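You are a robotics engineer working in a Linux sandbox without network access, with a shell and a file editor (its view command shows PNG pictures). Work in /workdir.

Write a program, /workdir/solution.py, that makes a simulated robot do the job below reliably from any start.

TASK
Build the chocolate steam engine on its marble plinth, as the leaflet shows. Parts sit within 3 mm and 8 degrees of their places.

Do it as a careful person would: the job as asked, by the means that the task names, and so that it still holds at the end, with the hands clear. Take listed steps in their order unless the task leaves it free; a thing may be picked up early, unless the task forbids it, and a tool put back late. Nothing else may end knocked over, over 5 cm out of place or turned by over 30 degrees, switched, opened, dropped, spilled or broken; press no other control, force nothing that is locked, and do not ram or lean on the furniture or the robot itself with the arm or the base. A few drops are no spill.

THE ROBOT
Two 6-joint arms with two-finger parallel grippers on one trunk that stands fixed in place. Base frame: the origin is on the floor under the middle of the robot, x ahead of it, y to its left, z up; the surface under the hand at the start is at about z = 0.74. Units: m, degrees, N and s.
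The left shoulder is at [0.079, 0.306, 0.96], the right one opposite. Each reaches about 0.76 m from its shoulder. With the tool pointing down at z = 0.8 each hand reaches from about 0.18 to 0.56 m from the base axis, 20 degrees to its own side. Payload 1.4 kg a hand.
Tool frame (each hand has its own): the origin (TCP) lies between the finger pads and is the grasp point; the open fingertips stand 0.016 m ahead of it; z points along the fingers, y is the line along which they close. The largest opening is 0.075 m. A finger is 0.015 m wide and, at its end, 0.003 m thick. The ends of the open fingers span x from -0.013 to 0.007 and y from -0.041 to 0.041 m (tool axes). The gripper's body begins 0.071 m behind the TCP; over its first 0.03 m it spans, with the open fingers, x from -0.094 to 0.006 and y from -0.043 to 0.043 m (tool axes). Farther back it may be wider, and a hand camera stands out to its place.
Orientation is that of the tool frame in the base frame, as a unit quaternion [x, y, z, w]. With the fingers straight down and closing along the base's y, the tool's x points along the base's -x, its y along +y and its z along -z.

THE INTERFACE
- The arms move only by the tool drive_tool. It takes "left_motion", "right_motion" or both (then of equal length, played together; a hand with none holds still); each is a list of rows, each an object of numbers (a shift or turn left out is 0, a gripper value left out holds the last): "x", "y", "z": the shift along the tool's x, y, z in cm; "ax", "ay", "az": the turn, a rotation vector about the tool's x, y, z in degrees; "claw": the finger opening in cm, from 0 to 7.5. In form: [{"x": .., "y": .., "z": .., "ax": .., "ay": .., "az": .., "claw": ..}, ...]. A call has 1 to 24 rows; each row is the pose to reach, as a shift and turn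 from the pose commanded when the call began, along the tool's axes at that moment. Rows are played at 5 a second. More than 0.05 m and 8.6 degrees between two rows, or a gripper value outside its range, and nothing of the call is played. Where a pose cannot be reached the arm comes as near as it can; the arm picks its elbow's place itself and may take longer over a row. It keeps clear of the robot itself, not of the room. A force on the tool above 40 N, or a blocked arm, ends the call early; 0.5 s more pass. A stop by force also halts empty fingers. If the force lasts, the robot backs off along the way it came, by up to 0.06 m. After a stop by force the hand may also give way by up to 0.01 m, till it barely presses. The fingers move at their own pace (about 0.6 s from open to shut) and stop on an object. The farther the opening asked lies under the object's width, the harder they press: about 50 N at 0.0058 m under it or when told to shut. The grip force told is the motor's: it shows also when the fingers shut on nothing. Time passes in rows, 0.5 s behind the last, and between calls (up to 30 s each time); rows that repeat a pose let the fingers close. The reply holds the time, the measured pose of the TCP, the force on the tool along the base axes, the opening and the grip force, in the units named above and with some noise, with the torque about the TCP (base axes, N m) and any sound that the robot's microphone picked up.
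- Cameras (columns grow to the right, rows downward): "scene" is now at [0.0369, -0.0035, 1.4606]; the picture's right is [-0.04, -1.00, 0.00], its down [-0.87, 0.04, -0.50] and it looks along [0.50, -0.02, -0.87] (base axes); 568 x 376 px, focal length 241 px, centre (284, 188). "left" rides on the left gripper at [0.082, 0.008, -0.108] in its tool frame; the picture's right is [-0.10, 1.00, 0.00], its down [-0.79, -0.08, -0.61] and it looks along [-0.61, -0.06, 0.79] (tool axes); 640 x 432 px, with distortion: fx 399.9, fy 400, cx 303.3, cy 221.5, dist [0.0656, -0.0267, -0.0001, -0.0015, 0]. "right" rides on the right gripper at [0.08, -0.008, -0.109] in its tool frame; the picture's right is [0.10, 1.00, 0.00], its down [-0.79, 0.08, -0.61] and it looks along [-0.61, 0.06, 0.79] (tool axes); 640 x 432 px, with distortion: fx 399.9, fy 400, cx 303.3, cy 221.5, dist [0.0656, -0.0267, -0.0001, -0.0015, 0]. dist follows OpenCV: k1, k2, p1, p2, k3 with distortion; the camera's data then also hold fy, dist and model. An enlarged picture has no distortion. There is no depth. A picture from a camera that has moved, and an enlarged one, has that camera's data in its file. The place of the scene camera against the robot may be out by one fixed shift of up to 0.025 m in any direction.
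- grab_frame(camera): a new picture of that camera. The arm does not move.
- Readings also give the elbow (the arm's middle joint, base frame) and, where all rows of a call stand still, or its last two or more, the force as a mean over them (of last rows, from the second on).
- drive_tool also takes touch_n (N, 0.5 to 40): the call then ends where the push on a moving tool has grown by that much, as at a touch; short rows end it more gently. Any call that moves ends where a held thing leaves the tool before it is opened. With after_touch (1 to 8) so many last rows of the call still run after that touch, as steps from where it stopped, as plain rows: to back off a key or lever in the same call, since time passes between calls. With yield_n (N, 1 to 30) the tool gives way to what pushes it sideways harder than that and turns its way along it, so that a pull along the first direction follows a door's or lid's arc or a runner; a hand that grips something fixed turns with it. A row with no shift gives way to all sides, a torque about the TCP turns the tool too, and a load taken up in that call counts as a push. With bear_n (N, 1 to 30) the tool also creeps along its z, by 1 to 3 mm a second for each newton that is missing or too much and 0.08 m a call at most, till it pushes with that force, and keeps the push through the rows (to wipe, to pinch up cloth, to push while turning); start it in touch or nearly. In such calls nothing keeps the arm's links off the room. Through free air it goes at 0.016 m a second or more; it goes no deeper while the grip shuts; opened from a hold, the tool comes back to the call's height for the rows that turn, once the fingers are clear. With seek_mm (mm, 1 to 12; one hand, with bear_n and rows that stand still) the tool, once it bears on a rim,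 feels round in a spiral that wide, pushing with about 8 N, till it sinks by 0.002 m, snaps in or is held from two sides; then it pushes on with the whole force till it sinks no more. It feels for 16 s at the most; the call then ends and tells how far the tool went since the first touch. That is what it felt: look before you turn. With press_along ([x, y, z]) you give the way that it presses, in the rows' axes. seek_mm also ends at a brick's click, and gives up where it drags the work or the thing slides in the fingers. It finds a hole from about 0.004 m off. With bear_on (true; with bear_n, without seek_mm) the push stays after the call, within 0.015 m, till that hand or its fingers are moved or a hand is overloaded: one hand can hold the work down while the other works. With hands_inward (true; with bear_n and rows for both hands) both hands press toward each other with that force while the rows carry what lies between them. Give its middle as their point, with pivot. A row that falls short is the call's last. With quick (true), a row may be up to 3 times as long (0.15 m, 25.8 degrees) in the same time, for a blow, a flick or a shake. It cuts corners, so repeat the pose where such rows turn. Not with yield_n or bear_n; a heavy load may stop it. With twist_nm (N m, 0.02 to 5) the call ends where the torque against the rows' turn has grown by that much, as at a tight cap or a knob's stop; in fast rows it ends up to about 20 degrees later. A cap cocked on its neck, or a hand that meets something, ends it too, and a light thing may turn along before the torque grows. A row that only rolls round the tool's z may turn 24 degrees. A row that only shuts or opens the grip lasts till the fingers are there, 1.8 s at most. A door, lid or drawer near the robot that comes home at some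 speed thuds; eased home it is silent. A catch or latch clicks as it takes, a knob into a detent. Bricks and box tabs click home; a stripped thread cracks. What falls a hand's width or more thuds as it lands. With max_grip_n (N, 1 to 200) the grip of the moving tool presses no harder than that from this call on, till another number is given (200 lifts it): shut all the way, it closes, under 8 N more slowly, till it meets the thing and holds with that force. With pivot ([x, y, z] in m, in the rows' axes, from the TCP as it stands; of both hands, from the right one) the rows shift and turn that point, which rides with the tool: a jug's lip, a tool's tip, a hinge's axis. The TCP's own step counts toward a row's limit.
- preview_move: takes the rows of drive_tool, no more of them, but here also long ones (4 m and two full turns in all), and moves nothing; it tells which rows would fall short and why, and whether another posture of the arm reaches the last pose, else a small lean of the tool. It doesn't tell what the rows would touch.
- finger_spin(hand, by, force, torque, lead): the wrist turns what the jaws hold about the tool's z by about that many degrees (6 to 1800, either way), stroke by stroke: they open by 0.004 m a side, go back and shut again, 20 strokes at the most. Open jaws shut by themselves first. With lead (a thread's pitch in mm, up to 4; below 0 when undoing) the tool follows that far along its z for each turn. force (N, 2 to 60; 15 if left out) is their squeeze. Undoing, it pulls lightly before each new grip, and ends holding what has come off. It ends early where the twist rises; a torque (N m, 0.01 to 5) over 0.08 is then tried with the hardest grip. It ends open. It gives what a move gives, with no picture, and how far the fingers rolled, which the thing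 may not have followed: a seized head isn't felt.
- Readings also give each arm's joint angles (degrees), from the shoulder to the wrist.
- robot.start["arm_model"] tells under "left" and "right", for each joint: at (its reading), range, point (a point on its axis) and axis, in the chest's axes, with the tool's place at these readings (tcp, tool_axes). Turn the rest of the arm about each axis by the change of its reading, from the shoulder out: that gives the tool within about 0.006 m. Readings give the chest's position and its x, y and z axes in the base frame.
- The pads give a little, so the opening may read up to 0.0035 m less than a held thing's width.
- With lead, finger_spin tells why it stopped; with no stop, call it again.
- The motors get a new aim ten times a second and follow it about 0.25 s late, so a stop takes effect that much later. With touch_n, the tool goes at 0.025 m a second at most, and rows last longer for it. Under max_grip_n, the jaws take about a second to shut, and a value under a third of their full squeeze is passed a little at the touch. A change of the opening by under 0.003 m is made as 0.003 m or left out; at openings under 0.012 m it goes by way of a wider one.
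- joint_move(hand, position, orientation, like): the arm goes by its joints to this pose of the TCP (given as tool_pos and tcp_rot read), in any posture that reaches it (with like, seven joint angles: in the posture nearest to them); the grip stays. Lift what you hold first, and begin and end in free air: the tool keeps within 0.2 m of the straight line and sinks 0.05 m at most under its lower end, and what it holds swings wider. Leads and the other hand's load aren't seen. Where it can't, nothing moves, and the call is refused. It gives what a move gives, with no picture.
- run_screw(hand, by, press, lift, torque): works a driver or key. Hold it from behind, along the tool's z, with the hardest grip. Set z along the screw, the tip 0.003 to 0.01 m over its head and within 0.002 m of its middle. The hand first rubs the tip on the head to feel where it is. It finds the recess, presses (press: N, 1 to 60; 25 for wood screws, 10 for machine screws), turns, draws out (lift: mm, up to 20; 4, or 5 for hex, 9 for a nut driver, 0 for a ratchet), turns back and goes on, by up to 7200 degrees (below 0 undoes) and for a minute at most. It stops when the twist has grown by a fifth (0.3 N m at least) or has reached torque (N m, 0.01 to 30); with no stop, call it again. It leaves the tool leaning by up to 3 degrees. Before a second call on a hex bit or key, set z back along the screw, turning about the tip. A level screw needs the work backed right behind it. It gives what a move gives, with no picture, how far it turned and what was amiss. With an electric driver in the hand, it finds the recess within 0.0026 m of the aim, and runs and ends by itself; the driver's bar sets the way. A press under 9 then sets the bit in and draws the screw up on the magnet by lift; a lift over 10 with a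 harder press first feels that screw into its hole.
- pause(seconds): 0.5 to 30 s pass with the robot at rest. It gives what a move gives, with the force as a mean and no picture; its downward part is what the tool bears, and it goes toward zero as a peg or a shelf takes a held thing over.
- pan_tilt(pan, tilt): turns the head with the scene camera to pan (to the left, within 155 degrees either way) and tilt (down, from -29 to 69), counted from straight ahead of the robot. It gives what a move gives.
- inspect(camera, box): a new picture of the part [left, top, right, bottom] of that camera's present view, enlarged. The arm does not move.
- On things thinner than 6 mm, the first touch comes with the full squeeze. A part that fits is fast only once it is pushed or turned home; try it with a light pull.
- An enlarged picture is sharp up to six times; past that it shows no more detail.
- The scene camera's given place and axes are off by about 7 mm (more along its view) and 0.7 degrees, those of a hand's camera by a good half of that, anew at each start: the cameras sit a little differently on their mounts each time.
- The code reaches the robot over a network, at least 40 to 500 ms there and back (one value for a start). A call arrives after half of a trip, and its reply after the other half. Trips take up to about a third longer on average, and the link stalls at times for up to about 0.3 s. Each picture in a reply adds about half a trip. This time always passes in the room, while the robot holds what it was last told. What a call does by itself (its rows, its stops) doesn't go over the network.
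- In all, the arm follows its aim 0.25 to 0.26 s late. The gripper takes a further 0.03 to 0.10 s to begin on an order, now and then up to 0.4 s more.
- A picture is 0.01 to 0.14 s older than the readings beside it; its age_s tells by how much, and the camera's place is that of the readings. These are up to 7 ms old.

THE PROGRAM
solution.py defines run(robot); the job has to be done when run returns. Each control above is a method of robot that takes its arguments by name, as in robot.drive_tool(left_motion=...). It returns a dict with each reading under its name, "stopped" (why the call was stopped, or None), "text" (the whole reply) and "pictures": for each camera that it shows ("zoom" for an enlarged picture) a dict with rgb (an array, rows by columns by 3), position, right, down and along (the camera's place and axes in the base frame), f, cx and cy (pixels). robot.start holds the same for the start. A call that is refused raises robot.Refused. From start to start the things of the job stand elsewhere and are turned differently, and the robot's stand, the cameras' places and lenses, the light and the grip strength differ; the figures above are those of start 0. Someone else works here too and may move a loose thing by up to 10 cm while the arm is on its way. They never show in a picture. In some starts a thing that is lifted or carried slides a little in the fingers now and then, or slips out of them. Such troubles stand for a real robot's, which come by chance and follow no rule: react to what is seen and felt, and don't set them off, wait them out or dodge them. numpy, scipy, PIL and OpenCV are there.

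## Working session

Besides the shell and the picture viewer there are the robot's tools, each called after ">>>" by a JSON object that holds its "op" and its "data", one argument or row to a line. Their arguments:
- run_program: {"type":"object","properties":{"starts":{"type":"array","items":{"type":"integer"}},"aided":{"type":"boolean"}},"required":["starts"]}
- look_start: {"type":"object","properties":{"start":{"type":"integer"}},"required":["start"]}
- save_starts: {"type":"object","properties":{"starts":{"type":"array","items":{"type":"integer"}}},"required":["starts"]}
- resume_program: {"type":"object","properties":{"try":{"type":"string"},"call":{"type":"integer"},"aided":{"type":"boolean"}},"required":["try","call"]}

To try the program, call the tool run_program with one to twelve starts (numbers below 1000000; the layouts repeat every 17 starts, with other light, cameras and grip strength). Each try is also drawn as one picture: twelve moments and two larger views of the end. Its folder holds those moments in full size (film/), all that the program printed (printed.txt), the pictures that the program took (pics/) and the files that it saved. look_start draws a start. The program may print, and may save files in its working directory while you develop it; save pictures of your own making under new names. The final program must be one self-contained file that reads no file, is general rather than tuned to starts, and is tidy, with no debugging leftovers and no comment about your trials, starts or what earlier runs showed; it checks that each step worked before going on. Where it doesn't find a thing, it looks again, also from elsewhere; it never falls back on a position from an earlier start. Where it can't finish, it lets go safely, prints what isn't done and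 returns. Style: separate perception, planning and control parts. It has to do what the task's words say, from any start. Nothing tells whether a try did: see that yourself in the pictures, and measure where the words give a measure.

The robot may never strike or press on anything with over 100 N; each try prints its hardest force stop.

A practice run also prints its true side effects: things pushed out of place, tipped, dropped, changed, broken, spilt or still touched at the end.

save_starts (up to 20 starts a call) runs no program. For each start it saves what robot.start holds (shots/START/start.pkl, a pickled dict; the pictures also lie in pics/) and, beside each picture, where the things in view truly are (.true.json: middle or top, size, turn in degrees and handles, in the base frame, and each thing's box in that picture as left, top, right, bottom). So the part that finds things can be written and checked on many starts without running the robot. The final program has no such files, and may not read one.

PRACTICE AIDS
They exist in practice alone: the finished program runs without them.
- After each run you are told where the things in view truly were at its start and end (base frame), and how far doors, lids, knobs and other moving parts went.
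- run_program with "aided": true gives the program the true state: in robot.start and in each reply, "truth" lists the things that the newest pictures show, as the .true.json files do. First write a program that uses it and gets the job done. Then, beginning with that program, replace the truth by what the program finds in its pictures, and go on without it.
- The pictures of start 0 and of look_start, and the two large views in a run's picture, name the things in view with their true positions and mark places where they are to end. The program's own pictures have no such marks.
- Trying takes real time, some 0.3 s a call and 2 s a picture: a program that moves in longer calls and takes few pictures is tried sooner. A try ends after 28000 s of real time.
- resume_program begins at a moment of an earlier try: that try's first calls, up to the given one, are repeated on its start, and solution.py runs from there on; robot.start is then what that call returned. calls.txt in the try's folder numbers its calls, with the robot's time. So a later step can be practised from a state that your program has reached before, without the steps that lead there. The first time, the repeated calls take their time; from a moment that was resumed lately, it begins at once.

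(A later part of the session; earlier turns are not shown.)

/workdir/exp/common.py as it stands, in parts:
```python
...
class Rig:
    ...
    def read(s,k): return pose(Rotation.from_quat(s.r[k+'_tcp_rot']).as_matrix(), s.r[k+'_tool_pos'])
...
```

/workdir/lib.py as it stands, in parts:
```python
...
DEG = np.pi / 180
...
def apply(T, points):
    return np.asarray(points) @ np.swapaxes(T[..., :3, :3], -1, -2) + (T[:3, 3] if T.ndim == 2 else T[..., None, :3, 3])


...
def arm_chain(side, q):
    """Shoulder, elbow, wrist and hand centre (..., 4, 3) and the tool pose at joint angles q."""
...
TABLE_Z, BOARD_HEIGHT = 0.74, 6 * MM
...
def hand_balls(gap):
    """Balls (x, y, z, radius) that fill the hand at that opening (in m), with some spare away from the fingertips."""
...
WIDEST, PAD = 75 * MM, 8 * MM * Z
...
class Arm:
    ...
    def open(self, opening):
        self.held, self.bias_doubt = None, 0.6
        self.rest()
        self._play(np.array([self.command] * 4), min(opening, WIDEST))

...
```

```bash
cd /workdir && cat src/40_catalogue.py src/50_pictures.py
```

```text
# ======================================================================================
# Catalogue: the parts, where the leaflet puts them, and the hand
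# (lengths in mm; x runs from the engine's front to its rear, z is up)
# ======================================================================================

TABLE_Z, BOARD_HEIGHT = 0.74, 6 * MM
BOTH = (-1, 1)


def peg(x, foot, top, radius):
    return turned([(foot, radius), (top - 1.6, radius), (top, radius - 1.6)], CREAM, (x, 0, 0), n=16)


def mirrored(side, a, b):
    return sorted((side * a, side * b))


def plinth_shape():
    pieces = [block(span(0, 250), span(0, 109.8), (0, 17.8), WHITE), block((108.8, 118.1), span(0, 59.3), (26, 40), RED)]
    pieces += [block(span(30.17 * (k - 3.5), 11.4), span(0, 80), (17.8, 20.8), MILK) for k in range(8)]
    pieces += [block(span(0, 236.2), span(22.6 * s, 7.4), (20.8, 24.9), DARK) for s in BOTH]
    for x in (slot + 8.4 * s for slot in AXLES for s in BOTH):
        outline = [(17.8, x - 3.15), (43.2, x - 3.15), (46.9, x), (43.2, x + 3.15), (17.8, x + 3.15)]
        pieces.append(prism(outline, span(0, 34.5), 1, DARK))
    for x in PILLARS:
        pieces += [block(span(x, 15.7), span(0, 27.7), (17.8, 61), DARK), peg(x, 61, 69, 4.3)]
    return Shape(pieces)


def wheelset_shape():
    pieces = [turned([(-18.8, 4.3), (18.8, 4.3)], DARK, axis=1, n=16)]
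    for s in BOTH:
        pieces += [turned([(18.8 * s, 17), (25.2 * s, 17)], RED, axis=1, n=32),
                   turned([(25.2 * s, 4.9), (25.6 * s, 4.9)], GOLD, axis=1, n=12)]
    return Shape(pieces, Y)


def footplate_shape():
    pads = [((-67.7, -40.5), span(0, 22.3)), ((-20.4, 6.8), span(0, 22.3)), ((26.4, 37), (8, 19.65)),
            ((37, 59.4), span(0, 39.3)), ((71, 95.1), span(0, 45.3))]
    pieces = [block((-98.8, 101), span(0, 54), (0, 8.9), DARK), block((-101.1, -98.8), span(0, 54), (0, 8.9), RED),
              peg(-89.6, 8.9, 18, 3.7)]
    return Shape(pieces + [block(x, y, (8.9, 15.1), CREAM, bevel=1.5) for x, y in pads])


def boiler_shape():
    axis = dict(at=(0, 0, 26.3), axis=0, n=32)
    pieces = [turned([(-46, 19.7), (-44.8, 20.95), (44.8, 20.95), (46, 19.7)], MILK, **axis),
              turned([(-46.9, 16.9), (-45, 16.9)], DARK, **axis), block((-42.3, 41.2), span(0, 30.8), (0, 11.5), MILK)]
    pieces += [turned([(x - 1.55, 21.25), (x + 1.55, 21.25)], GOLD, **axis) for x in (-18, 12.2, 41.3)]
    for x in BOILER_PEGS:
        pieces += [turned([(40, 9.5), (48, 9.5)], MILK, (x, 0, 0), n=16), peg(x, 48, 57, 3.7)]
    return Shape(pieces)


def walls(length, width, thickness, heights, material):
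    x, y = length / 2, width / 2
    return [piece for s in BOTH for piece in (block(mirrored(s, x - thickness, x), (-y, y), heights, material),
                                              block((-x, x), mirrored(s, y - thickness, y), heights, material))]


def cab_shape():
    pieces = walls(42.2, 48.2, 3.75, (0, 29.9), RED) + walls(42.2, 48.2, 3.75, (47.3, 56), RED)
    for s, t in itertools.product(BOTH, BOTH):
        pieces += [block(mirrored(s, 17.35, 21.1), mirrored(t, 14.4, 24.1), (29.9, 47.3), RED),
                   block(mirrored(s, 12.4, 21.1), mirrored(t, 20.35, 24.1), (29.9, 47.3), RED)]
    return Shape(pieces)


def bunker_shape():
    return Shape(walls(32.1, 53.1, 3.25, (0, 24), MILK) + [block(span(0, 31), span(0, 52), (7, 13), MILK),
                                                             block(span(0, 31), span(0, 2.4), (13, 19.4), MILK)])


def roof_shape():
    arch = [(-27, 5.8), (27, 5.8), (27, 11), (15.3, 15.8), (0, 17.9), (-15.3, 15.8), (-27, 11)]
    return Shape([prism(arch, span(0, 48), 0, CREAM), block(span(0, 33), span(0, 38.8), (0, 5.8), CREAM)])


def leaflet_shape():
    return Shape([prism([(0, 0), (267, 154), (267, 157), (0, 3)], span(0, 432), 1, WHITE)])


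def turns_about(axis, count):
    return pose(rot(np.arange(count)[:, None] * 2 * np.pi / count * axis))


@dataclass(eq=False)
class Kind:
    """A sort of part. A pinch is (point, closing axis, width, cost).

    It can be put down with any of downs pointing down, and may also come to lie with one of perches so.
    """
    name: str
    shape: Shape
    symmetries: np.ndarray
    downs: list
    pinches: list
    grip_n: float = 10
    weight_n: float = 0.1
    enough_support: float = 0.6
    perches: tuple = ()

    def nearest_twin(self, T, other):
        """Of the poses in which the part looks as it does at T, the one that is turned least from the other."""
        twins, axis = T @ self.symmetries, self.shape.spin_axis
        twin = twins[pose_gap(twins, other)[1].argmin()]
        if axis is None:
            return twin
        return pose(turn_between(other[:3, :3] @ axis, twin[:3, :3] @ axis) @ other[:3, :3], twin[:3, 3])

    def misfit(self, T, goal):
        """How far the part's middle at T is from where it is at the goal, and how far it is visibly turned."""
        offset = apply(T, self.shape.centre) - apply(goal, self.shape.centre)
        return offset, pose_gap(self.nearest_twin(T, goal), goal)[1]

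    def rests(self, downs, step):
        """For each way down, its poses of rest over the origin of a level floor, at distinct headings a step apart."""
        for down in downs:
            R = turn_between(down, -Z)
            middle = R @ self.shape.centre
            rest = pose(R, [-middle[0], -middle[1], -(self.shape.corners @ R[2]).min()])
            keeps_level = np.sum(self.symmetries[:, :3, :3] @ R[2] @ R[2] > 0.999)
            yield pose(rot(np.arange(0, 2 * np.pi / keeps_level - 1e-6, step)[:, None] * Z)) @ rest


def both_ways(pinches):
    return [(point, s * axis, width, cost) for point, axis, width, cost in pinches for s in BOTH]


def round_peg(point, width, cost):
    return [(point, axis, width, cost) for axis in turns_about(Z, 12)[:6, :3, 1]]


def box_pinches(length, width, heights):
    """Across the middle of a box at these (height, cost), and near its upper corners."""
    top = max(heights)[0] + 2
    return ([((0, 0, z), axis, size, cost) for axis, size in ((X, length), (Y, width)) for z, cost in heights]
            + [((s * (length / 2 - 6), 0, top), Y, width, 2) for s in BOTH]
            + [((0, s * (width / 2 - 6), top), X, length, 2) for s in BOTH])


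def round_kind(name, profiles, material, downs, pinches, slants=(), grip_n=8):
    """A turned part. A pinch is (height, width, cost); slants are the angles from upright at which it may perch."""
    shape = Shape([turned(profile, material) for profile in profiles], Z)
    length = shape.high[2] / MM
    pinches = [((0, 0, height), Y, width, cost) for height, width, cost in pinches]
    return Kind(name, shape, turns_about(Z, 24), downs, pinches + both_ways([((0, 0, length / 2), Z, length, 3)]), grip_n,
                perches=[rot(slant * DEG * Y) @ -Z for slant in slants])


AXLES, PILLARS, BOILER_PEGS = (-56.2, -8.1, 56.2), (-32.3, 26), (-32.5, -2.35, 26.85)
ONCE, TWICE = turns_about(Z, 1), turns_about(Z, 2)
LEAFLET = Kind("leaflet", leaflet_shape(), ONCE, [-Z], [], enough_support=0.3)
BOARD = Kind("board", Shape([block(span(0, 270), span(0, 250), (0, 6), WHITE)]), TWICE, [-Z], [])
PLINTH = Kind("plinth", plinth_shape(), ONCE, [-Z], both_ways(
    [((x, 0, 54), axis, width, 0) for x in PILLARS for axis, width in ((X, 15.7), (Y, 27.7))]), 40)
WHEELSET = Kind("wheelset", wheelset_shape(), (TWICE[:, None] @ turns_about(Y, 24)).reshape(-1, 4, 4), [-Z, Y],
                [((0, 0, 0), Y, 51.2, 0), ((0, 21.8, 0), X, 34, 1), ((0, 0, 0), X, 8.4, 1)])
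FOOTPLATE = Kind("footplate", footplate_shape(), ONCE, [-Z, Z, Y, -Y], both_ways(
    [((2 + x, 0, 6), Y, 54, (x / 18) ** 2) for x in (0, -15, 15, -30, 30, -60, 60)]
    + [((-6.8, 0, z), X, 27.2, 3) for z in (12.6, 13.6)] + [((0, 0, 12.6), Y, 22.3, 4)]), 25, 1.4)
BOILER = Kind("boiler", boiler_shape(), ONCE, [-Z, X, -X, (0, 1, -0.26), (0, -1, -0.26)], both_ways(
    [((x, 0, 26.3), Y, 42, (x / 14) ** 2) for x in (0, -12, 12, -28, 28)]
    + [((0, 0, 26.3), rot(a * DEG * X) @ Y, 42, (a / 20) ** 2) for a in (-30, -15, 15, 30)]
    + [((-2.3, 0, 28.4), Z, 56.9, 3)] + round_peg((-2.3, 0, 53), 7.3, 4)), 25, 0.9)
CAB = Kind("cab", cab_shape(), TWICE, [-Z, Z, X, Y], box_pinches(42.2, 48.2, [(10, 0.5), (26, 0), (50, 0.5)])
           + [((s * 11, 22.2, 52), t * Y, 3.8, 4) for s in BOTH for t in BOTH]
           + [((19.2, s * 14, 52), t * X, 3.8, 4) for s in BOTH for t in BOTH], 12, 0.3)
BUNKER = Kind("bunker", bunker_shape(), TWICE, [-Z, Z, X, Y], box_pinches(32.1, 53.1, [(12, 0), (18, 0.3)]), 12, 0.2)
ROOF = Kind("roof", roof_shape(), TWICE, [-Z, Z, X],
            [((0, y, z), X, 48, (y / 12) ** 2) for y, z in ((0, 12.5), (-12, 12), (12, 12), (-20, 11), (20, 11))]
            + [((x, 0, 9), Y, 54, 1 + (x / 14) ** 2) for x in (0, -18, 18)], 12, 0.25)
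FUNNEL = round_kind("funnel", [[(0, 8.9), (22, 8.9)], [(22, 8.9), (31.5, 12.65), (37.1, 13.05)]], DARK,
                    [-Z, Z, (1, 0, -0.125)], [(33, 25.8, 0), (12, 17.8, 0)])
STEAM_DOME = round_kind("steam dome", [[(0, 11.5), (12.75, 11.5), (18.1, 9.5), (20.65, 6.3), (22, 1.8)]], GOLD,
                        [-Z, X], [(8, 23, 0), (11, 23, 1)], (110, 141, 165))
SAND_DOME = round_kind("sand dome", [[(0, 9), (13.1, 9), (17, 5.1)]], CREAM, [-Z, Z, X], [(8, 18, 0), (11, 18, 1)], (135,))
LAMP = round_kind("lamp", [[(0, 8), (15.8, 8), (21, 4.05)]], YELLOW, [-Z, Z, X], [(10, 16, 0), (13.5, 16, 0.7)], (127,))
TRUFFLE = round_kind("truffle", [[(0, 8.3), (2, 9.9), (15.5, 9.9), (21, 7.6), (22.7, 5.5), (24, 2.4)]], DARK, [-Z, X],
                     [(12, 20, 0), (16, 20, 0.3)], (113, 141, 180), 5)


@dataclass(eq=False)
class Seat:
    """Where a part goes on its carrier, and how far above that it first meets what guides it.

    slides are heights from which it may go home by itself where the fingers have no room; play is its room sideways;
    tight is an axis along which it fits so closely that the fingers should centre it.
    """
    kind: Kind
    carrier: Kind
    place: tuple
    entry: float
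    slides: tuple = ()
    play: float = 1.2
    tight: tuple = (0, 0, 0)


STEPS = [[Seat(WHEELSET, PLINTH, (x, 0, 42), 20, tight=(0, 1, 0)) for x in AXLES],
         [Seat(FOOTPLATE, PLINTH, (-4.1, 0, 61), 8)],
         [Seat(BOILER, FOOTPLATE, (-29.85, 0, 8.9), 6.5)],
         [Seat(BUNKER, FOOTPLATE, (83.1, 0, 8.9), 6.5), Seat(CAB, FOOTPLATE, (43, 0, 8.9), 6.5)],
         [Seat(LAMP, FOOTPLATE, (-89.6, 0, 8.9), 9.1, (4, 7))]
         + [Seat(kind, BOILER, (x, 0, 48), 9, (5,)) for kind, x in zip((FUNNEL, STEAM_DOME, SAND_DOME), BOILER_PEGS)],
         [Seat(TRUFFLE, BUNKER, (0, 12.3 * s, 13), 11, (3, 6, 9, 12, 15), 3) for s in BOTH],
         [Seat(ROOF, CAB, (0, 0, 50.2), 6)]]
SEATS = [seat for step in STEPS for seat in step]


@dataclass(eq=False)
class Thing(Body):
    """A body of a known kind; seat is where it sits on the engine, if it does."""
    kind: Kind = None
    seat: Seat = None

    def at(self, T, spread=None):
        return Thing(T, self.shape, spread, self.kind)


# Sections of a finger across the tool's z: z, least and greatest x, inner and outer face from the pad
FINGER = np.array([(16, -1, 4.4, 0, 2.9), (13, -6.9, 6, 0, 2.7), (0, -18.3, 6, 0, 5), (-10, -26.4, 6, 0.4, 6.7),
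                   (-16, -31.4, 6, 0.7, 8.4), (-22, -36.1, 6, 0.9, 11.1), (-35, -52.4, 6, 2.8, 16.5),
                   (-46, -94, 6, 3, 26), (-62, -94, 6, 3.5, 28)])
CAMERA_MOUNTS = {"left": ((80, 7.8, -108.5), (-0.098, 0.995, 0), (-0.609, -0.0595, 0.791)),
                 "right": ((80, -7.8, -109.5), (0.098, 0.995, 0), (-0.609, 0.0595, 0.791))}


def camera_pose(position, right, along):
    along = unit(along)
    down = unit(np.cross(along, right))
    return pose(np.stack([np.cross(down, along), down, along], 1), position)


def nominal_mount(side):
    position, right, along = CAMERA_MOUNTS[side]
    return camera_pose(np.array(position) * MM, right, along)


def finger_shapes(gap):
    """The tips, and the roots with the palm, of the two fingers at that opening (in m), in the tool frame."""
    tips, roots = [], [block((-95, 8), span(0, 140), (-85, -58), GREY)]
    for s in BOTH:
        rings = [rectangle((x0, x1), mirrored(s, gap / MM / 2 + inner, gap / MM / 2 + outer), z)
                 for z, x0, x1, inner, outer in FINGER]
        for k in range(len(rings) - 1):
            (tips if k < 6 else roots).append(Piece(rings[k:k + 2], GREY))
    return Shape(tips), Shape(roots)


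def hand_balls(gap):
    """Balls (x, y, z, radius) that fill the hand at that opening (in m), with some spare away from the fingertips."""
    balls = []
    for z in (14.6, 12, 8, 4, 0, -5, -10, -16, -24, -35, -48):
        x0, x1, inner, outer = [np.interp(-z, -FINGER[:, 0], column) for column in FINGER.T[1:]]
        radius = (outer - inner) / 2
        for x in np.linspace(x0 + radius, x1 - radius, int((x1 - x0) / max(4.5, 1.6 * radius)) + 1):
            balls += [(x, s * (gap / MM / 2 + inner + radius), z, radius) for s in BOTH]
    half = max(34, gap / MM / 2 + 20)
    balls += [(x, y, -73, 16) for x in np.linspace(-84, -5, 5) for y in np.linspace(-half, half, 6)]
    balls += [(-44, 0, z, 34) for z in (-105, -130, -155)] + [(-44, 0, -185, 50)]
    balls += [(x, 0, -122, 9) for x in (0, 18, 36, 54, 70)]
    for side in SIDES:
        corners = np.array(list(itertools.product(BOTH, BOTH, BOTH))) * 7 - 13 * Z
        balls += [(*corner, 7) for corner in apply(nominal_mount(side), corners * MM) / MM]
    return np.array(balls) * MM


TRUNK = Body(np.eye(4), Shape([block((-300, 175), span(0, 850), (500, 900), GREY)]
                              + [turned([(900, 70), (1030, 70)], GREY, (60, y, 0), n=12) for y in (-300, 300)]
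                              + [turned([(900, 60), (1500, 60)], GREY, n=12)]))


# ======================================================================================
# Perception: pictures and their colours
# ======================================================================================

# For each material from TABLE to GREY: mean, standard deviation and correlations of its colour
# features (log red/green, log blue/green, log brightness), counted from those of the lit table top
COLOURS = np.array([
    [(0.002, -0.002, -0.14), (0.014, 0.014, 0.17), (-0.12, -0.17, 0.29)],
    [(0.124, -0.121, 0.13), (0.017, 0.018, 0.21), (-0.43, -0.43, 0.44)],
    [(0.341, -0.193, -1.25), (0.104, 0.065, 0.31), (-0.80, -0.65, 0.60)],
    [(0.511, -0.390, -0.97), (0.070, 0.088, 0.23), (-0.91, -0.39, 0.41)],
    [(1.026, -0.199, -0.90), (0.211, 0.081, 0.25), (-0.78, -0.32, 0.21)],
    [(0.162, -0.273, 0.13), (0.030, 0.029, 0.19), (-0.77, -0.51, 0.60)],
    [(0.337, -0.831, -0.62), (0.053, 0.113, 0.19), (-0.84, 0.19, -0.07)],
    [(0.283, -1.141, -0.32), (0.019, 0.228, 0.15), (-0.62, -0.23, -0.10)],
    [(0.087, -0.077, -0.91), (0.037, 0.037, 0.37), (-0.73, -0.35, 0.29)]])
WHITE_OVER_TABLE = np.array([0.128, -0.126, 0.33])
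WHITENING = [np.linalg.inv(np.linalg.cholesky(np.outer(sd, sd) * [[1, a, b], [a, 1, c], [b, c, 1]])).astype(np.float32)
             for _, sd, (a, b, c) in COLOURS]


def colour_features(rgb):
    return np.log(np.maximum(rgb, 0) + 4) @ np.float32([[1, 0, 1 / 3], [-1, -1, 1 / 3], [0, 1, 1 / 3]])


def table_tint(rgb):
    """The hue that a camera gives the table top, the bluest large surface in its picture."""
    features = colour_features(cv2.blur(rgb, (5, 5))[::5, ::5]).reshape(-1, 3)
    hues = features[(features[:, 2] > np.log(80)) & (features[:, 2] < np.log(235)), :2]
    blueness = hues[:, 1] - hues[:, 0]
    tint = np.median(hues[blueness >= np.percentile(blueness, 70)], 0)
    for _ in range(3):
        apart = np.linalg.norm(hues - tint, axis=1)
        tint = np.median(hues[apart <= max(0.04, apart.min())], 0)
    return tint


def table_brightness(rgb, tint):
    """How bright the lit table top comes out at this picture's exposure."""
    features = colour_features(cv2.blur(rgb, (5, 5))[::5, ::5]).reshape(-1, 3)
    features = np.vstack([features, features - WHITE_OVER_TABLE])
    usable = (np.linalg.norm(features[:, :2] - tint, axis=1) < 0.04) & (features[:, 2] > np.log(50))
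    return np.percentile(features[usable, 2], 70) if usable.sum() > 50 else np.log(150)


def stitch(whole, details, scale):
    """The whole picture at a larger scale, with enlarged parts of it laid in at the same exposure."""
    rgb = cv2.resize(whole["rgb"].astype(np.float32), None, fx=scale, fy=scale, interpolation=cv2.INTER_CUBIC)
    f, centre = whole["f"] * scale, np.array([whole["cx"], whole["cy"]]) * scale
    for detail in details:
        k = f / detail["f"]
        warp = np.column_stack([k * np.eye(2), centre - k * np.array([detail["cx"], detail["cy"]]) + (k - 1) / 2])
        unclipped = 255 * (detail["rgb"].max(-1) < 253).astype(np.uint8)
        part, inside = [cv2.warpAffine(image, warp, rgb.shape[1::-1]) for image in (detail["rgb"], unclipped)]
        inside = inside == 255
        if inside.any():
            rgb[inside] = part[inside] * (rgb[inside].mean() / part[inside].mean())
    return rgb, f, centre


class View:
    """A picture without distortion, taken by a camera body; riders are bodies given in the camera's frame."""

    def __init__(self, rgb, f, centre, camera, tint, riders=()):
        self.smooth = cv2.GaussianBlur(rgb, (0, 0), 0.7)
        self.f, self.middle, self.size = f, centre - 0.5, np.array(rgb.shape[1::-1])
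        self.camera, self.riders = camera, list(riders)
        self.table_colour = np.float32([*tint, table_brightness(rgb, tint)])
        self.charts = {}

    @property
    def eye(self):
        return self.camera.pose[:3, 3]

    def local(self, points):
        return apply(inv(self.camera.pose), points)

    def pixels(self, local):
        return local[..., :2] / np.maximum(local[..., 2:], 1e-3) * self.f + self.middle

    def project(self, points):
        return self.pixels(self.local(points))

    def rays(self, pixels):
        local = np.concatenate([(pixels - self.middle) / self.f, np.ones_like(pixels[..., :1])], -1)
        return unit(local) @ self.camera.pose[:3, :3].T

    def at_height(self, pixel, z):
        ray = self.rays(pixel)
        return self.eye + ray * (z - self.eye[2]) / min(ray[2], -0.05)

    def holds(self, pixels, margin=0.0):
        return np.all((pixels >= margin) & (pixels <= self.size - 1 - margin), -1)

    def may_show(self, body):
        pixels = self.project(body.corners)
        return self.local(body.centre)[2] > 0 and (pixels.max(0) > 0).all() and (pixels.min(0) < self.size).all()

    def placed_riders(self):
        return [Body(self.camera.pose @ rider.pose, rider.shape) for rider in self.riders]

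    def cast(self, pixels, bodies):
        return Hits(self.eye, self.rays(pixels), bodies)

    def colours(self, pixels):
        return cv2.remap(self.smooth, pixels.astype(np.float32), None, cv2.INTER_LINEAR,
                         borderMode=cv2.BORDER_REPLICATE)

    def likeness(self, rgb):
        """How well each material explains these colours, from 0 to 1 for the best one."""
        features = colour_features(rgb) - self.table_colour
        odds = np.zeros(rgb.shape[:-1] + (UNKNOWN + 1,), np.float32)
        for material, whiten in enumerate(WHITENING):
            apart = (features - np.float32(COLOURS[material, 0])) @ whiten.T
            odds[..., material] = np.sqrt(np.linalg.det(whiten)) * (1 + np.sum(apart ** 2, -1) / 4) ** -1.75
        return odds / odds.max(-1, keepdims=True)

    def chart(self, stride):
        """The likeness of the materials on a coarser grid."""
        if stride not in self.charts:
            cells = self.size // stride
            whole_cells = self.smooth[:cells[1] * stride, :cells[0] * stride]
            self.charts[stride] = self.likeness(cv2.resize(whole_cells, tuple(cells), interpolation=cv2.INTER_AREA))
        return self.charts[stride]

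    def covered(self, bodies, stride):
        """Which cells of that grid lie within the outline of the bodies."""
        mask = np.zeros(self.size[::-1] // stride, np.uint8)
        for body in bodies:
            to_camera = inv(self.camera.pose) @ body.pose
            for piece in body.shape.pieces:
                local = apply(to_camera, piece.corners)
                if local[:, 2].max() > 0.01:
                    cells = np.clip((self.pixels(local) + 0.5) / stride - 0.5, -2e4, 2e4)
                    cv2.fillConvexPoly(mask, cv2.convexHull(np.round(cells).astype(np.int32)), 1)
        return mask > 0


class Template:
    """The materials that some bodies should show on a view's coarse grid."""

    def __init__(self, view, bodies, stride, margin=0):
        cells = np.vstack([view.project(body.corners) for body in bodies]) / stride
        limits = -margin, view.size // stride + margin
        self.low = np.clip(np.floor(cells.min(0)), limits[0], limits[1] - 1).astype(int)
        self.high = np.clip(np.ceil(cells.max(0)), self.low + 1, limits[1]).astype(int)
        grid = np.stack(np.meshgrid(*[np.arange(a, b) for a, b in zip(self.low, self.high)]), -1)
        hits = view.cast((grid.reshape(-1, 2) + 0.5) * stride - 0.5, bodies)
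        self.material = hits.material.reshape(grid.shape[:2])
        self.areas = np.bincount(hits.material, minlength=UNKNOWN + 1)[:UNKNOWN]
        self.stride = stride

    def slide(self, gain, window):
        """The best sum of gain over the template, shifted by up to window cells, and that shift in pixels."""
        low, high = self.low - window, self.high + window
        patch = np.zeros((high[1] - low[1], high[0] - low[0], gain.shape[2]), np.float32)
        (x0, y0), (x1, y1) = np.clip([low, high], 0, gain.shape[1::-1])
        patch[y0 - low[1]:y1 - low[1], x0 - low[0]:x1 - low[0]] = gain[y0:y1, x0:x1]
        offsets = np.arange(-window, window + 1)
        score = -1e-3 * np.hypot(offsets, offsets[:, None])
        for material in np.flatnonzero(self.areas):
            score += cv2.matchTemplate(np.ascontiguousarray(patch[..., material]),
                                       (self.material == material).astype(np.float32), cv2.TM_CCORR)
        row, column = np.unravel_index(score.argmax(), score.shape)
        return score[row, column], np.array([offsets[column], offsets[row]]) * self.stride


def gain_chart(view, stride, hiding):
    """What each cell says for (1) or against (-1) each material; cells behind these bodies say nothing."""
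    return (2 * view.chart(stride) - 1) * ~view.covered(hiding + view.placed_riders(), stride)[..., None]


def stride_for(view, body):
    """A grid on which the body is some twenty cells across."""
    across = 2 * body.shape.radius * view.f / np.linalg.norm(body.centre - view.eye)
    return int(2 ** np.clip(np.round(np.log2(across / 30)), 1, 3))
```

```bash
cd /workdir && cat exp/dbg.py brief.sh L.sh dry.sh sim.py; grep -n "def table_outline" -A32 src/54_finding.py; grep -n TRUNK src/*.py
```

```text
# ---- development add-on: logging and overlays
import time, pickle, traceback
_T0=time.process_time(); _LOG=open('log.txt','w'); _REC=open('looks.pkl','wb'); _N=[0]; _B=[None]; _CALLS=[0]
np.set_printoptions(precision=1,suppress=True,linewidth=200)
_U=np.r_[[1e3]*3,[1/DEG]*3]
def log(*a):
    print(f'[{_CALLS[0]:4d}]',*[' '.join(str(x).split()).replace('[ ','[').replace(' ]',']') for x in a],file=_LOG,flush=True)
def dump_things(things): return [(t.kind.name,t.pose,SEATS.index(t.seat) if t.seat else None,t.spread) for t in things]
def dump_held(a): return a.held and (a.held.kind.name,a.held.pose,a.held_width)
def dump_state(b): return dict(things=dump_things(b.scene.things),arms={s:(a.model.state.copy(),a.model.covariance.copy(),a.model.mount,a.model.last_q,a.tint,a.q,a.gap,dump_held(a)) for s,a in b.arms.items()},head=b.watcher.head.camera and b.watcher.head.camera.pose,failures=list(b.failures),active=b.active and b.active.side)
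def wrap(cls,name):
    def deco(f):
        old=getattr(cls,name); setattr(cls,name,lambda *a,**k:f(old,*a,**k))
    return deco
def record(view,**k):
    _N[0]+=1; cv2.imwrite(f'look{_N[0]:03d}.jpg',np.clip(view.raw+.5,0,255).astype(np.uint8)[...,::-1],[cv2.IMWRITE_JPEG_QUALITY,96,cv2.IMWRITE_JPEG_SAMPLING_FACTOR,cv2.IMWRITE_JPEG_SAMPLING_FACTOR_444])
    pickle.dump(dict(n=_N[0],f=view.f,centre=view.middle+.5,tint=view.table_colour[:2],prior=view.prior,camera=view.camera.pose,things=dump_things(_B[0].scene.things),**k),_REC); _REC.flush()
@wrap(View,'__init__')
def _(old,self,rgb,*a): old(self,rgb,*a); self.raw=rgb; self.prior=(self.camera.pose,self.camera.spread)
@wrap(Builder,'__init__')
def _(old,self,robot): old(self,robot); _B[0]=self
@wrap(Rig,'call')
def _(old,self,control,**k):
    _CALLS[0]+=1; r=old(self,control,**k)
    if r.get('stopped') or 'as far as' in r.get('text',''): log('STOP',r.get('stopped'),[l for l in r['text'].split('\n') if 'as far' in l])
    for l in r.get('text','').split('\n'):
        if 'sound' in l.lower() or 'heard' in l.lower(): log('SOUND',l)
    return r
@wrap(Trouble,'__init__')
def _(old,self,*a): old(self,*a); a and log('TROUBLE',*a)
_lh=locate_held; _lb=locate_body; _H=[None]
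def locate_body(*a,**k): r=_lb(*a,**k); _H[0]=(round(r[0],2),r[1]); return r
@wrap(Watcher,'look')
def _(old,self,arm,*a,**k):
    before=arm.tool; g=dump_held(arm); T=dump_things(self.scene.things); view,fit=old(self,arm,*a,**k)
    record(view,before=T,held0=g,held=dump_held(arm),gap=arm.gap,mount=arm.model.mount,side=arm.side,q=arm.q)
    d=pose_step(inv(before)@arm.tool)*_U
    s=' '.join(f'{t.kind.name[:4]}:{fit.support(t)[0]:.2f}/{fit.support(t)[1]}' for t in fit.edges if fit.support(t)[1]>25 and fit.support(t)[0]<.55) if fit else 'NO FIT'
    h=f'held {_H[0][0]:.2f}/{_H[0][1]} {pose_step(arm.held.pose@inv(g[1]))*_U}' if arm.held and g else ''
    log(f' look{_N[0]} d={np.linalg.norm(d[:3]):.1f}mm {np.linalg.norm(d[3:]):.1f}deg sup {fit.overall_support(fit.edges)[0] if fit else 0:.2f}',s,h); return view,fit
@wrap(Head,'view')
def _(old,self): v=old(self); self.last=v; return v
@wrap(Watcher,'survey')
def _(old,self,*a):
    old(self,*a); record(self.head.last); log(f'SURVEY{_N[0]} missing',[k.name for k in self.scene.missing(FIXTURES+PARTS)])
@wrap(Watcher,'measure_hand')
def _(old,self,arm): r=old(self,arm); log('mount',r,pose_step(inv(nominal_mount(arm.side))@arm.model.mount)*_U); return r
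def _F(a): return np.array(a._read("ft_force")).round()
@wrap(Arm,'settle')
def _(old,self,goal,across,up,point=PAD,*a,**k):
    n=_CALLS[0]; m0=self.miss(goal,point); r=old(self,goal,across,up,point,*a,**k); m=self.miss(goal,point)
    if _CALLS[0]>n: log(f'settle {r} n={_CALLS[0]-n} to {m[0]*1e3} {m[1]/DEG:.1f}')
    return r
@wrap(Arm,'travel')
def _(old,self,goal,*a,**k):
    old(self,goal,*a,**k); m=self.miss(self.model.tool(goal)); log(f'travel {self.side[0]} q={(goal/DEG).round().astype(int)} miss {m[0]*1e3} {m[1]/DEG:.1f}')
def tstr(T):
    ax=T[:3,2]; return f'({T[0,3]*1e3:.0f},{T[1,3]*1e3:.0f},{T[2,3]*1e3:.0f}) {np.arccos(np.clip(abs(ax[2]),0,1))/DEG:.0f}{"v" if ax[2]<0 else "^"} yaw{np.arctan2(T[1,0],T[0,0])/DEG:.0f}'
@wrap(TransferPlanner,'plan')
def _(old,self,in_hand=None):
    t0=time.process_time(); p=old(self,in_hand)
    log(f'PLAN {self.kind.name} {"in hand" if in_hand else tstr(self.thing.pose)} ->',p and f'{p.side[0]} cost {p.cost:.1f}/{p.taking_cost:.0f} w{p.grasp.width*1e3:.0f} {"seat%d"%SEATS.index(p.seat) if p.seat else "table"} {tstr(p.goal@p.grasp.tool)}'+('' if in_hand else f' from {tstr(p.taking(self.thing))}'),f'{time.process_time()-t0:.0f}s'); return p
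@wrap(Arm,'close')
def _(old,self,f): T=self.tool; old(self,f); log(f'CLOSE gap {self.gap*1e3:.1f} F {self._read("grasp_force")} moved {pose_step(inv(T)@self.tool)[:3]*1e3}')
@wrap(Arm,'line')
def _(old,self,goal,*a,**k):
    old(self,goal,*a,**k); m=self.miss(goal); log(f'line miss {m[0]*1e3} {m[1]/DEG:.1f} F={_F(self)}')
@wrap(Arm,'bear')
def _(old,self,load):
    T=self.tool; old(self,load)
    if load<0 or pose_gap(T,self.tool)[0]>1*MM: log(f'PRESS {load} went {(self.tool-T)[:3,3]*1e3} F={_F(self)}')
@wrap(Scene,'relocate_engine')
def _(old,self,v): r=old(self,v); log(f'ENGINE moved {r*1e3:.1f}'); return r
@wrap(Scene,'forget_unseen')
def _(old,self,v): T=list(self.things); old(self,v); log('FORGOT',[t.kind.name for t in T if t not in self.things])
@wrap(Watcher,'identify')
def _(old,self,arm,t):
    T=t.pose; n=_N[0]; old(self,arm,t); o,a=t.kind.misfit(t.pose,T); log(f'identified {t.kind.name} {o*1e3} {a/DEG:.1f} views {_N[0]-n}')
@wrap(Builder,'lower')
def _(old,self,arm,goal,entry):
    r=old(self,arm,goal,entry); o,a=arm.held.kind.misfit(arm.tool@arm.held.pose,goal()); log(f'LOWERED {r} {self.scene.first(PLINTH).pose[:3,:3].T@o*1e3} {a/DEG:.1f}'); return r
_js=judge_seating
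def judge_seating(view,t,place,others):
    r=_js(view,t,place,others)
    if r[0] is not True: log('  verdict',t.kind.name,r[0],_H[0],r[1] is not None and _B[0].scene.first(PLINTH).pose[:3,:3].T@t.kind.misfit(r[1],place)[0]*1e3,r[1] is not None and round(t.kind.misfit(r[1],place)[1]/DEG))
    return r
@wrap(Watcher,'check_seat')
def _(old,self,arm,t,seat):
    try: old(self,arm,t,seat)
    finally: o,a=t.kind.misfit(t.pose,self.scene.seat_pose(seat)); log(f'SEATED {t.seat is not None} {t.kind.name} {self.scene.first(PLINTH).pose[:3,:3].T@o*1e3} {a/DEG:.1f}')
@wrap(Watcher,'inspect_engine')
def _(old,self,arm): log('INSPECT'); old(self,arm)
@wrap(Builder,'advance')
def _(old,self):
    pickle.dump(dump_state(self),open(f'state{_CALLS[0]:04d}.pkl','wb')); old(self)
_bs=better_site
def better_site(scene,models):
    t0=time.process_time(); p=_bs(scene,models); P=scene.first(PLINTH).pose
    log('SITE',p and f'{p.side} cost {p.cost:.1f} w{p.grasp.width*1e3:.0f} {(p.goal-P)[:2,3]*1e3} {pose_step(inv(P)@p.goal)[5]/DEG:.0f}',f'{time.process_time()-t0:.0f}s'); return p
_ds=dragging_stroke
def dragging_stroke(model,thing,others):
    r=_ds(model,thing,others); log('STROKE',thing.kind.name,tstr(thing.pose),f'r {np.linalg.norm((thing.centre-ARM_BASE[model.side]-model.state[model.SHIFT])[:2])*1e3:.0f}',r and f'{tstr(r[0])} tip {(apply(r[0],FINGERTIP)-thing.centre)*1e3} q {model.joints(r[0])[0]/DEG} pull {r[1]*1e3}'); return r
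_wd=way_down
def way_down(tool,balls,obstacles,lowest):
    r=_wd(tool,balls,obstacles,lowest)
    if r[1]>lowest+7*MM: log('NARROW',r[0]*1e3,round(r[1]*1e3),round(lowest*1e3))
    return r
@wrap(Watcher,'look_at_engine')
def _(old,self,arm,f):
    r=old(self,arm,f)
    if r[1]<100: log('  engine edges',r[1])
    return r
_run=run
def run(robot):
    try: _run(robot)
    except BaseException: traceback.print_exc(); log('CRASH',traceback.format_exc())
    log('END open',[s.kind.name for s in SEATS if not _B[0].scene.occupant(s)],f'cpu {time.process_time()-_T0:.0f}')
#!/bin/bash
# brief.sh RUN [pattern]
for d in /workdir/runs/$1*; do echo "== $(basename $d)"; grep -E "${2:-TROUBLE|SEATED|LOWERED|PRESS|STOP|SOUND|CRASH|END|SURVEY}" $d/log.txt | cut -c1-${3:-150}; done
L () 
{ 
    awk -F'[][]' -v a=$2 -v b=$3 '$2+0>=a && $2+0<=b' runs/$1/log.txt | cut -c1-140 | grep -E "${4:-look|LOWER|SEAT|PLAN|CLOSE}";
    echo
}
#!/bin/bash
# dry.sh "[starts a]" "[starts b]" only
cd /workdir
for k in 1 2; do timeout 560 python3 -c "import sys; sys.path.insert(0,'/workdir')
from sim import *
for s in ${!k}: dry(s,${3:-None})" > tmp/o$k 2>&1 & done; wait; cat tmp/o1 tmp/o2
"""Perceived scenes (state*.pkl) for planner tests."""
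from rec import *
def state_of(f):
    if isinstance(f,int): f=(sorted(glob.glob(f'runs/01[7-9]_start{f}/state0*.pkl')+glob.glob(f'runs/02*_start{f}/state0*.pkl'))[2:3] or sorted(glob.glob(f'runs/*_start{f}/state.pkl')))[0]
    S=pickle.load(open(f,'rb')); sc=Scene(); models=[]
    for n,T,seat,*_ in S['things']:
        t=Thing(T,KINDS[n].shape,kind=KINDS[n],seat=None if seat is None else SEATS[seat]); sc.add(t)
    if f.endswith('state.pkl'):
      for t in sc.loose():
        if t.pose[2,2]>.9: t.pose=leaning(levelled(t.pose,t.pose[2,3]),t.shape,sc.things)
    for side in SIDES:
        m=ArmModel(side); m.state,m.covariance,m.mount,m.last_q=S['arms'][side][:4]; models.append(m)
    return sc,models
def dry(s,only=None):
    sc,models=state_of(s); out=[]; T0=time.time()
    for seat in SEATS:
        if sc.occupant(seat): continue
        c=sc.loose(seat.kind)
        if not c: sc.things.append(Thing(sc.seat_pose(seat),seat.kind.shape,None,seat.kind,seat)); continue
        t=c[0]; o=seat.kind.name[:4]+':'
        for n in range(4 if only is None or seat.kind.name[:4] in only else 0):
            t0=time.time(); P=TransferPlanner(sc,models,t,[seat]); p=P.plan(); dt=time.time()-t0
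            if p is None:
                P._use(grasps_of(t.kind,5*DEG)+reaching_grasps(t.pose,t.kind,models)); r=[]
                for st in (Station(P,t.pose,source=True),Station(P,moved(sc.seat_pose(seat),max((0,*seat.slides))*MM*Z),seat=seat)):
                    n0=int(np.isfinite(st.cost).sum())
                    for arm in (0,1):
                        for _ in range(60):
                            if (np.isfinite(st.cost[arm])&~st.checked[arm]).any(): st.check(arm,P.fees)
                    r.append(f'{int((np.isfinite(st.cost)&st.checked).sum())}/{n0}')
                o+=f'FAIL[{r[0]},{r[1]}]'; break
            o+=f"{p.side[0]}{p.cost:.0f}"+(f"({dt:.0f}s)" if dt>5 else '')+('' if p.seat else '>')
            t.pose=p.goal
            if p.seat: break
        t.pose=sc.seat_pose(seat); t.seat=seat
        if not o.endswith(':'): out.append(o)
    print(s,' '.join(out),f'{time.time()-T0:.0f}s',flush=True)
def until(s,name,nth=0):
    """The scene when that part's turn has come."""
    sc,models=state_of(s)
    for seat in SEATS:
        if sc.occupant(seat): continue
        c=sc.loose(seat.kind)
        if seat.kind.name.startswith(name):
            if nth==0: return sc,models,c[0],seat
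            nth-=1
        if not c: sc.things.append(Thing(sc.seat_pose(seat),seat.kind.shape,None,seat.kind,seat)); continue
        c[0].pose=sc.seat_pose(seat); c[0].seat=seat
def why(s,name,where,nth=0,slide=0):
    sc,models,t,seat=until(s,name,nth); P=TransferPlanner(sc,models,t,[seat])
    P._use(grasps_of(t.kind,5*DEG)+(reaching_grasps(moved(t.pose,P.sunk),t.kind,models) if where=='source' else []))
    st=P._source() if where=='source' else Station(P,moved(sc.seat_pose(seat),slide*MM*Z),seat=seat)
    c=apply(st.pose,t.shape.centre); print(f'== {s} {name} {where} at',(c*1e3).round(),'x-axis',st.pose[:3,0],'z',st.pose[:3,2],'r',[round(np.linalg.norm((c-ARM_BASE[m.side]-m.state[m.SHIFT])[:2])*1e3) for m in models])
    for arm in (0,1):
        g,k=np.nonzero(np.isfinite(st.cost[arm]))
        if not len(g): continue
        tools=st.tools(g,k); q,room=models[arm].joints(tools,1); room2=np.min([models[arm].joints(T,1)[1] for T in (drawn_back(tools,HOVER),moved(tools,LIFT*Z))],0)
        ok=np.flatnonzero((room>0)&(np.abs(q[:,4])<70*DEG)); print(' arm',arm,len(g),'reach',len(ok),'best room',round(room.max()/DEG,1))
        if len(ok)>1500: ok=np.random.default_rng(0).choice(ok,1500,False)
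        rows=[]
        for i in ok:
            B=hand_balls(round(st.openings[g[i]],3)); sw=np.stack([drawn_back(tools[i],d*HOVER) for d in (0,.2,.5,1)]+[moved(tools[i],LIFT*.4*Z)])
            d={'floor':clearance(sw[:1],B,P.boards,5*MM)[0],'self':clearance(sw[:4],B,[Body(st.pose,t.shape)],5*MM,False).min()}
            for o in P.obstacles:
                if np.linalg.norm(o.centre-c)<.45 or o is TRUNK: d[getattr(o,'kind',None) and o.kind.name or 'trunk']=min(d.get(getattr(o,'kind',None) and o.kind.name,1),clearance(sw,B,[o],5*MM,False).min())
            rows.append((min(min(d.values())*1e3,room[i]/DEG-2,room2[i]/DEG-2),i,d))
        for m,i,d in sorted(rows,key=lambda r:-r[0])[:3]:
            print(f'   {m:.1f} room {room[i]/DEG:.0f}/{room2[i]/DEG:.0f} q',(q[i]/DEG).round(),f'tilt {np.arccos(-tools[i,2,2])/DEG:.0f} w{P.widths[g[i]]*1e3:.0f}',{n:round(v*1e3,1) for n,v in d.items() if v<3e-3})
def seat_cost(sc,models,seat,step=10,tilt_max=None):
    t=Thing(shift([0,0,-1]),seat.kind.shape,kind=seat.kind); sc2=Scene(); sc2.things=[x for x in sc.things if x.seat or x.kind in FIXTURES]
    P=TransferPlanner(sc2,models,t,[seat]); P._use(grasps_of(t.kind,step*DEG)); best=np.inf,None
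    for h in (0,*seat.slides):
        st=Station(P,moved(sc.seat_pose(seat),h*MM*Z),(h/5)**2,seat)
        for arm in (0,1):
            for _ in range(30):
                c=st.cost[arm]+P.fees[:,None]+st.fee; i=np.unravel_index(c.argmin(),c.shape)
                if c[i]>=best[0]: break
                if st.checked[arm][i]: best=c[i],f'{SIDES[arm][0]}h{h}t{np.arccos(-st.tools(*i)[2,2])/DEG:.0f}'; break
                st.check(arm,P.fees)
    return f'{best[0]:.0f}{best[1] or ""}'
44:def table_outline(view, stride):
45-    """Which cells of a coarse grid lie within the outline of the table top."""
46-    top = cv2.morphologyEx((view.chart(8)[..., TABLE] > 0.9).astype(np.uint8), cv2.MORPH_OPEN, np.ones((3, 3)))
47-    count, labels, stats, _ = cv2.connectedComponentsWithStats(top)
48-    mask = np.zeros(view.size[::-1] // stride, np.uint8)
49-    if count > 1:
50-        cells = np.argwhere(labels == 1 + stats[1:, cv2.CC_STAT_AREA].argmax())[:, ::-1]
51-        cv2.fillConvexPoly(mask, cv2.convexHull(((cells + 0.5) * 8 / stride).astype(np.int32)), 1)
52-    return mask > 0
53-
54-
55-def credit(fit, thing):
56-    """How well a fit bears a thing out, as a factor of about 1 at best."""
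57-    return fit.support(thing)[0] ** 2 * (1 + 0.4 * fit.edges[thing].crease_support()) / (1 + fit.strain() / 50)
58-
59-
60-class Finder:
61-    """Looks through one view for a thing of some kind that the known things don't account for."""
62-
63-    def __init__(self, view, kind, known, on_table=False):
64-        self.view, self.kind, self.known = view, kind, [t for t in known if view.may_show(t)]
65-        self.rests = np.concatenate(list(kind.rests([*kind.downs, *kind.perches], 15 * DEG)))
66-        self.sample = self._laid(self.rests[0], view.middle)
67-        self.stride = stride_for(view, self.sample)
68-        hiding = [t for t in self.known if t.kind is not BOARD or kind is BOARD]
69-        self.gain = gain_chart(view, self.stride, hiding)
70-        if on_table:
71-            self.gain *= table_outline(view, self.stride)[..., None]
72-
73-    def _laid(self, rest, pixel):
74-        """A thing resting so, with its middle at that pixel."""
75-        height = apply(rest, self.kind.shape.centre)[2]
76-        floor = floor_height(self.view.at_height(pixel, TABLE_Z + height), self.known)
src/40_catalogue.py:271:TRUNK = Body(np.eye(4), Shape([block((-300, 175), span(0, 850), (500, 900), GREY)]
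src/60_grasping.py:242:        self.obstacles = [t for t in scene.without(thing) if t.kind is not BOARD] + [TRUNK]
src/64_sliding.py:65:    poses = poses[stays_clear(plinth, [blend(plinth.pose, T, 1.1) for T in poses], scene.without(plinth) + [TRUNK])]
src/70_control.py:172:        way = free_way(self.model, self.q, goal, self.balls(max(self.gap, opening or 0)), things + [TRUNK], margin)
src/80_task.py:51:        for goal in viewpoints(arm.model, thing.centre, 0.23, things + [TRUNK], 3, 45 * MM, self.scene.without(thing)):
src/80_task.py:80:        for goal in viewpoints(arm.model, thing.centre, 0.23, things + [TRUNK], 1, 45 * MM, self.scene.without(thing)):
src/80_task.py:106:        for goal in viewpoints(arm.model, target, 0.28, self.scene.things + [TRUNK], 3, 50 * MM):
src/80_task.py:157:        for goal in viewpoints(arm.model, target, 0.28, self.scene.things + [TRUNK], 3, 70 * MM):
src/80_task.py:167:            for goal in viewpoints(arm.model, target, 0.3, self.scene.things + [TRUNK], 1, 70 * MM):
```

```bash
cd /workdir && grep -n "TROUBLE" runs/021_start10/log.txt runs/021_start15/log.txt | cut -c1-150; n=$(grep -n "TROUBLE" runs/021_start10/log.txt | head -1 | cut -d: -f1); sed -n "$((n-16)),$((n+22))p" runs/021_start10/log.txt | cut -c1-150; echo; n=$(grep -n "TROUBLE" runs/021_start15/log.txt | head -1 | cut -d: -f1); sed -n "$((n-14)),$((n+14))p" runs/021_start15/log.txt | cut -c1-150
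```

```text
runs/021_start10/log.txt:12:[  31] TROUBLE the engine is not where it was
runs/021_start10/log.txt:159:[ 289] TROUBLE something is in the way of the footplate
runs/021_start10/log.txt:169:[ 300] TROUBLE something is in the way of the footplate
runs/021_start10/log.txt:179:[ 311] TROUBLE something is in the way of the footplate
runs/021_start15/log.txt:113:[ 210] TROUBLE something is in the way of the wheelset

[ 188] look32 d=1.1mm 0.2deg sup 0.96  held 0.92/500 [1.3 -0.1 0.3 -2.1 -0. -0.8]
[ 188] PLAN wheelset in hand -> l cost 2.5/0 w52 seat1 (547,-27,789) 15v yaw-95 0s
[ 189] travel l q=[-28 71 30 70 -14 -114] miss [1. 0.4 -0.2] 0.3
[ 192] look33 d=1.4mm 0.3deg sup 0.80  held 0.81/359 [0.2 0.1 0.1 0.2 -0. -0.3]
[ 192] NARROW [0. 0. 0.] 33 24
[ 193] line miss [-1.3 -1.3 -1.] 0.4 F=[-1. -0. 0.]
[ 194] settle True n=1 to [0.6 0.1 0.4] 0.2
[ 197] look34 d=0.7mm 0.1deg sup 0.81  held 0.80/356 [-0.1 -0. -0.1 -0.2 -0. 0.1]
[ 200] settle False n=3 to [1.7 -1.1 2.2] 0.1
[ 203] look35 d=0.8mm 0.0deg sup 0.82  held 0.82/355 [-0. 0. 0. -0. -0. -0.]
[ 205] settle True n=2 to [0.2 0. -1.1] 0.1
[ 208] look36 d=0.3mm 0.1deg sup 0.82  held 0.80/363 [0.1 0. -0. 0.1 -0. 0.]
[ 209] line miss [1.5 -0.5 4.7] 0.5 F=[-2. 0. -0.]
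[ 210] line miss [-1.3 0.9 -4.] 0.3 F=[-1. 1. -1.]
[ 210] TROUBLE something is in the way of the wheelset
[ 211] line miss [-0.2 0.4 1.] 0.1 F=[3. -2. -1.]
[ 211] PLAN wheelset in hand -> l cost 2.6/0 w52 seat1 (547,-24,787) 45v yaw84 0s
[ 213] travel l q=[-27 68 37 55 -43 62] miss [1. -0.2 0.] 0.3
[ 216] look37 d=4.5mm 0.9deg sup 0.73 stea:0.52/87 held 0.82/482 [-0. -0.1 -0.1 -0.1 0. 0.2]
[ 216] NARROW [-0. -2. 0.] 33 24
[ 217] line miss [-0.3 1.1 -1.5] 0.2 F=[-0. 0. -0.]
[ 220] settle False n=3 to [1.2 -0.1 3.1] 0.2
[ 223] look38 d=1.4mm 0.2deg sup 0.81  held 0.79/446 [-0.1 -0. -0. 0.3 -0. 0.1]
[ 224] settle True n=1 to [0.2 0. -0.9] 0.3
[ 227] look39 d=1.0mm 0.1deg sup 0.80  held 0.81/470 [0.1 0. 0. 0.1 -0. -0.1]
[ 228] settle True n=1 to [0.1 0.4 0.1] 0.3
[ 231] look40 d=0.2mm 0.1deg sup 0.81  held 0.80/471 [0. -0. -0. 0.1 -0. 0.1]
[ 232] line miss [1.5 0. 1.9] 0.4 F=[-2. 0. 0.]
[ 233] line miss [0.5 0.5 -0.8] 0.2 F=[-2. 0. -0.]sed: invalid option -- '4'
Usage: sed [OPTION]... {script-only-if-no-other-script} [input-file]...

  -n, --quiet, --silent
                 suppress automatic printing of pattern space
      --debug
                 annotate program execution
  -e script, --expression=script
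                 add the script to the commands to be executed
  -f script-file, --file=script-file
                 add the contents of script-file to the commands to be executed
  --follow-symlinks
                 follow symlinks when processing in place
  -i[SUFFIX], --in-place[=SUFFIX]
                 edit files in place (makes backup if SUFFIX supplied)
  -l N, --line-length=N
                 specify the desired line-wrap length for the 'l' command
  --posix
                 disable all GNU extensions.
  -E, -r, --regexp-extended
                 use extended regular expressions in the script
                 (for portability use POSIX -E).
  -s, --separate
                 consider files as separate rather than as a single,
                 continuous long stream.
      --sandbox
                 operate in sandbox mode (disable e/r/w commands).
  -u, --unbuffered
                 load minimal amounts of data from the input files and flush
                 the output buffers more often
  -z, --null-data
                 separate lines by NUL characters
      --help     display this help and exit
      --version  output version information and exit

If no -e, --expression, -f, or --file option is given, then the first
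non-option argument is taken as the sed script to interpret.  All
remaining arguments are names of input files; if no input files are
specified, then the standard input is read.

GNU sed home page: <https://www.gnu.org/software/sed/>.
General help using GNU software: <https://www.gnu.org/gethelp/>.
```

```bash
cd /workdir && cat > tmp/t.py <<'E'
from lib import *
np.set_printoptions(precision=3,suppress=True)
for q in ([-35,-30,90,80,0,0],[-35,-25,95,80,0,0],[-40,-35,95,85,0,0],[-30,-40,100,85,0,0]):
    P,T=arm_chain('right',np.array(q)*DEG); print(q,P.round(2).tolist(),T[:3,3],T[:3,2])
    B=hand_balls(WIDEST); p=apply(T,B[:,:3]); print('  hand box',p.min(0),p.max(0))
    eye=np.array([.037,0,1.46]); allp=np.vstack([p,P]); g=eye+(allp-eye)*((TABLE_Z-eye[2])/(allp[:,2]-eye[2]))[:,None]
    k=g[:,0]>.2; print('  shadow nearest y',g[k,1].max())
E
python3 -c "exec(open('tmp/t.py').read())"; grep -h "NARROW" runs/021*/log.txt | cut -c1-60 | tr '\n' ';'
```

```text
[-35, -30, 90, 80, 0, 0] [[0.08, -0.31, 0.96], [-0.03, -0.24, 1.19], [0.12, -0.34, 1.36], [0.16, -0.37, 1.31]] [ 0.216 -0.41   1.151] [ 0.527 -0.369 -0.766]
  hand box [ 0.082 -0.471  1.137] [ 0.273 -0.309  1.321]
  shadow nearest y -0.7958170601578332
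[-35, -25, 95, 80, 0, 0] [[0.08, -0.31, 0.96], [-0.02, -0.25, 1.2], [0.16, -0.37, 1.34], [0.19, -0.39, 1.28]] [ 0.224 -0.415  1.109] [ 0.41  -0.287 -0.866]
  hand box [ 0.096 -0.485  1.095] [ 0.293 -0.319  1.292]
  shadow nearest y -0.7596239376129829
[-40, -35, 95, 85, 0, 0] [[0.08, -0.31, 0.96], [-0.04, -0.22, 1.18], [0.1, -0.33, 1.35], [0.13, -0.36, 1.29]] [ 0.177 -0.398  1.129] [ 0.439 -0.369 -0.819]
  hand box [ 0.052 -0.464  1.115] [ 0.241 -0.29   1.305]
  shadow nearest y -0.7745877787901554
[-30, -40, 100, 85, 0, 0] [[0.08, -0.31, 0.96], [-0.07, -0.23, 1.16], [0.09, -0.32, 1.34], [0.12, -0.34, 1.28]] [ 0.176 -0.367  1.115] [ 0.497 -0.287 -0.819]
  hand box [ 0.039 -0.432  1.101] [ 0.237 -0.279  1.291]
  shadow nearest y -0.6731487335547937
[ 110] NARROW [0. 0. 0.] 33 24;[ 366] NARROW [-1.4 -1.4 0.] 53 10;[ 147] NARROW [0. 0. 0.] 33 24;[ 117] NARROW [0. 0. 0.] 36 24;[ 192] NARROW [0. 0. 0.] 33 24;[ 216] NARROW [-0. -2. 0.] 33 24;[ 436] NARROW [2. 0. 0.] 53 10;[ 214] NARROW [0. 0. 0.] 36 24;[ 268] NARROW [0. 0. 0.] 33 24;[ 463] NARROW [-0. -2. 0.] 53 10;[ 520] NARROW [2.8 -2.8 0.] 27 9;[ 668] NARROW [-2. 0. 0.] 25 13;[ 780] NARROW [-2. 0. 0.] 30 12;[ 113] NARROW [0. 2. 0.] 33 24;[ 175] NARROW [0. 0. 0.] 33 24;[ 426] NARROW [-1.4 -1.4 0.] 53 10;[ 177] NARROW [-1.4 -1.4 0.] 33 24;[ 273] NARROW [0. 0. 0.] 33 24;[ 131] NARROW [-2. 0. 0.] 33 24;[ 177] NARROW [0. 0. 0.] 33 24;[ 553] NARROW [-1.4 1.4 0.] 53 10;[ 115] NARROW [0. 0. 0.] 36 24;
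```

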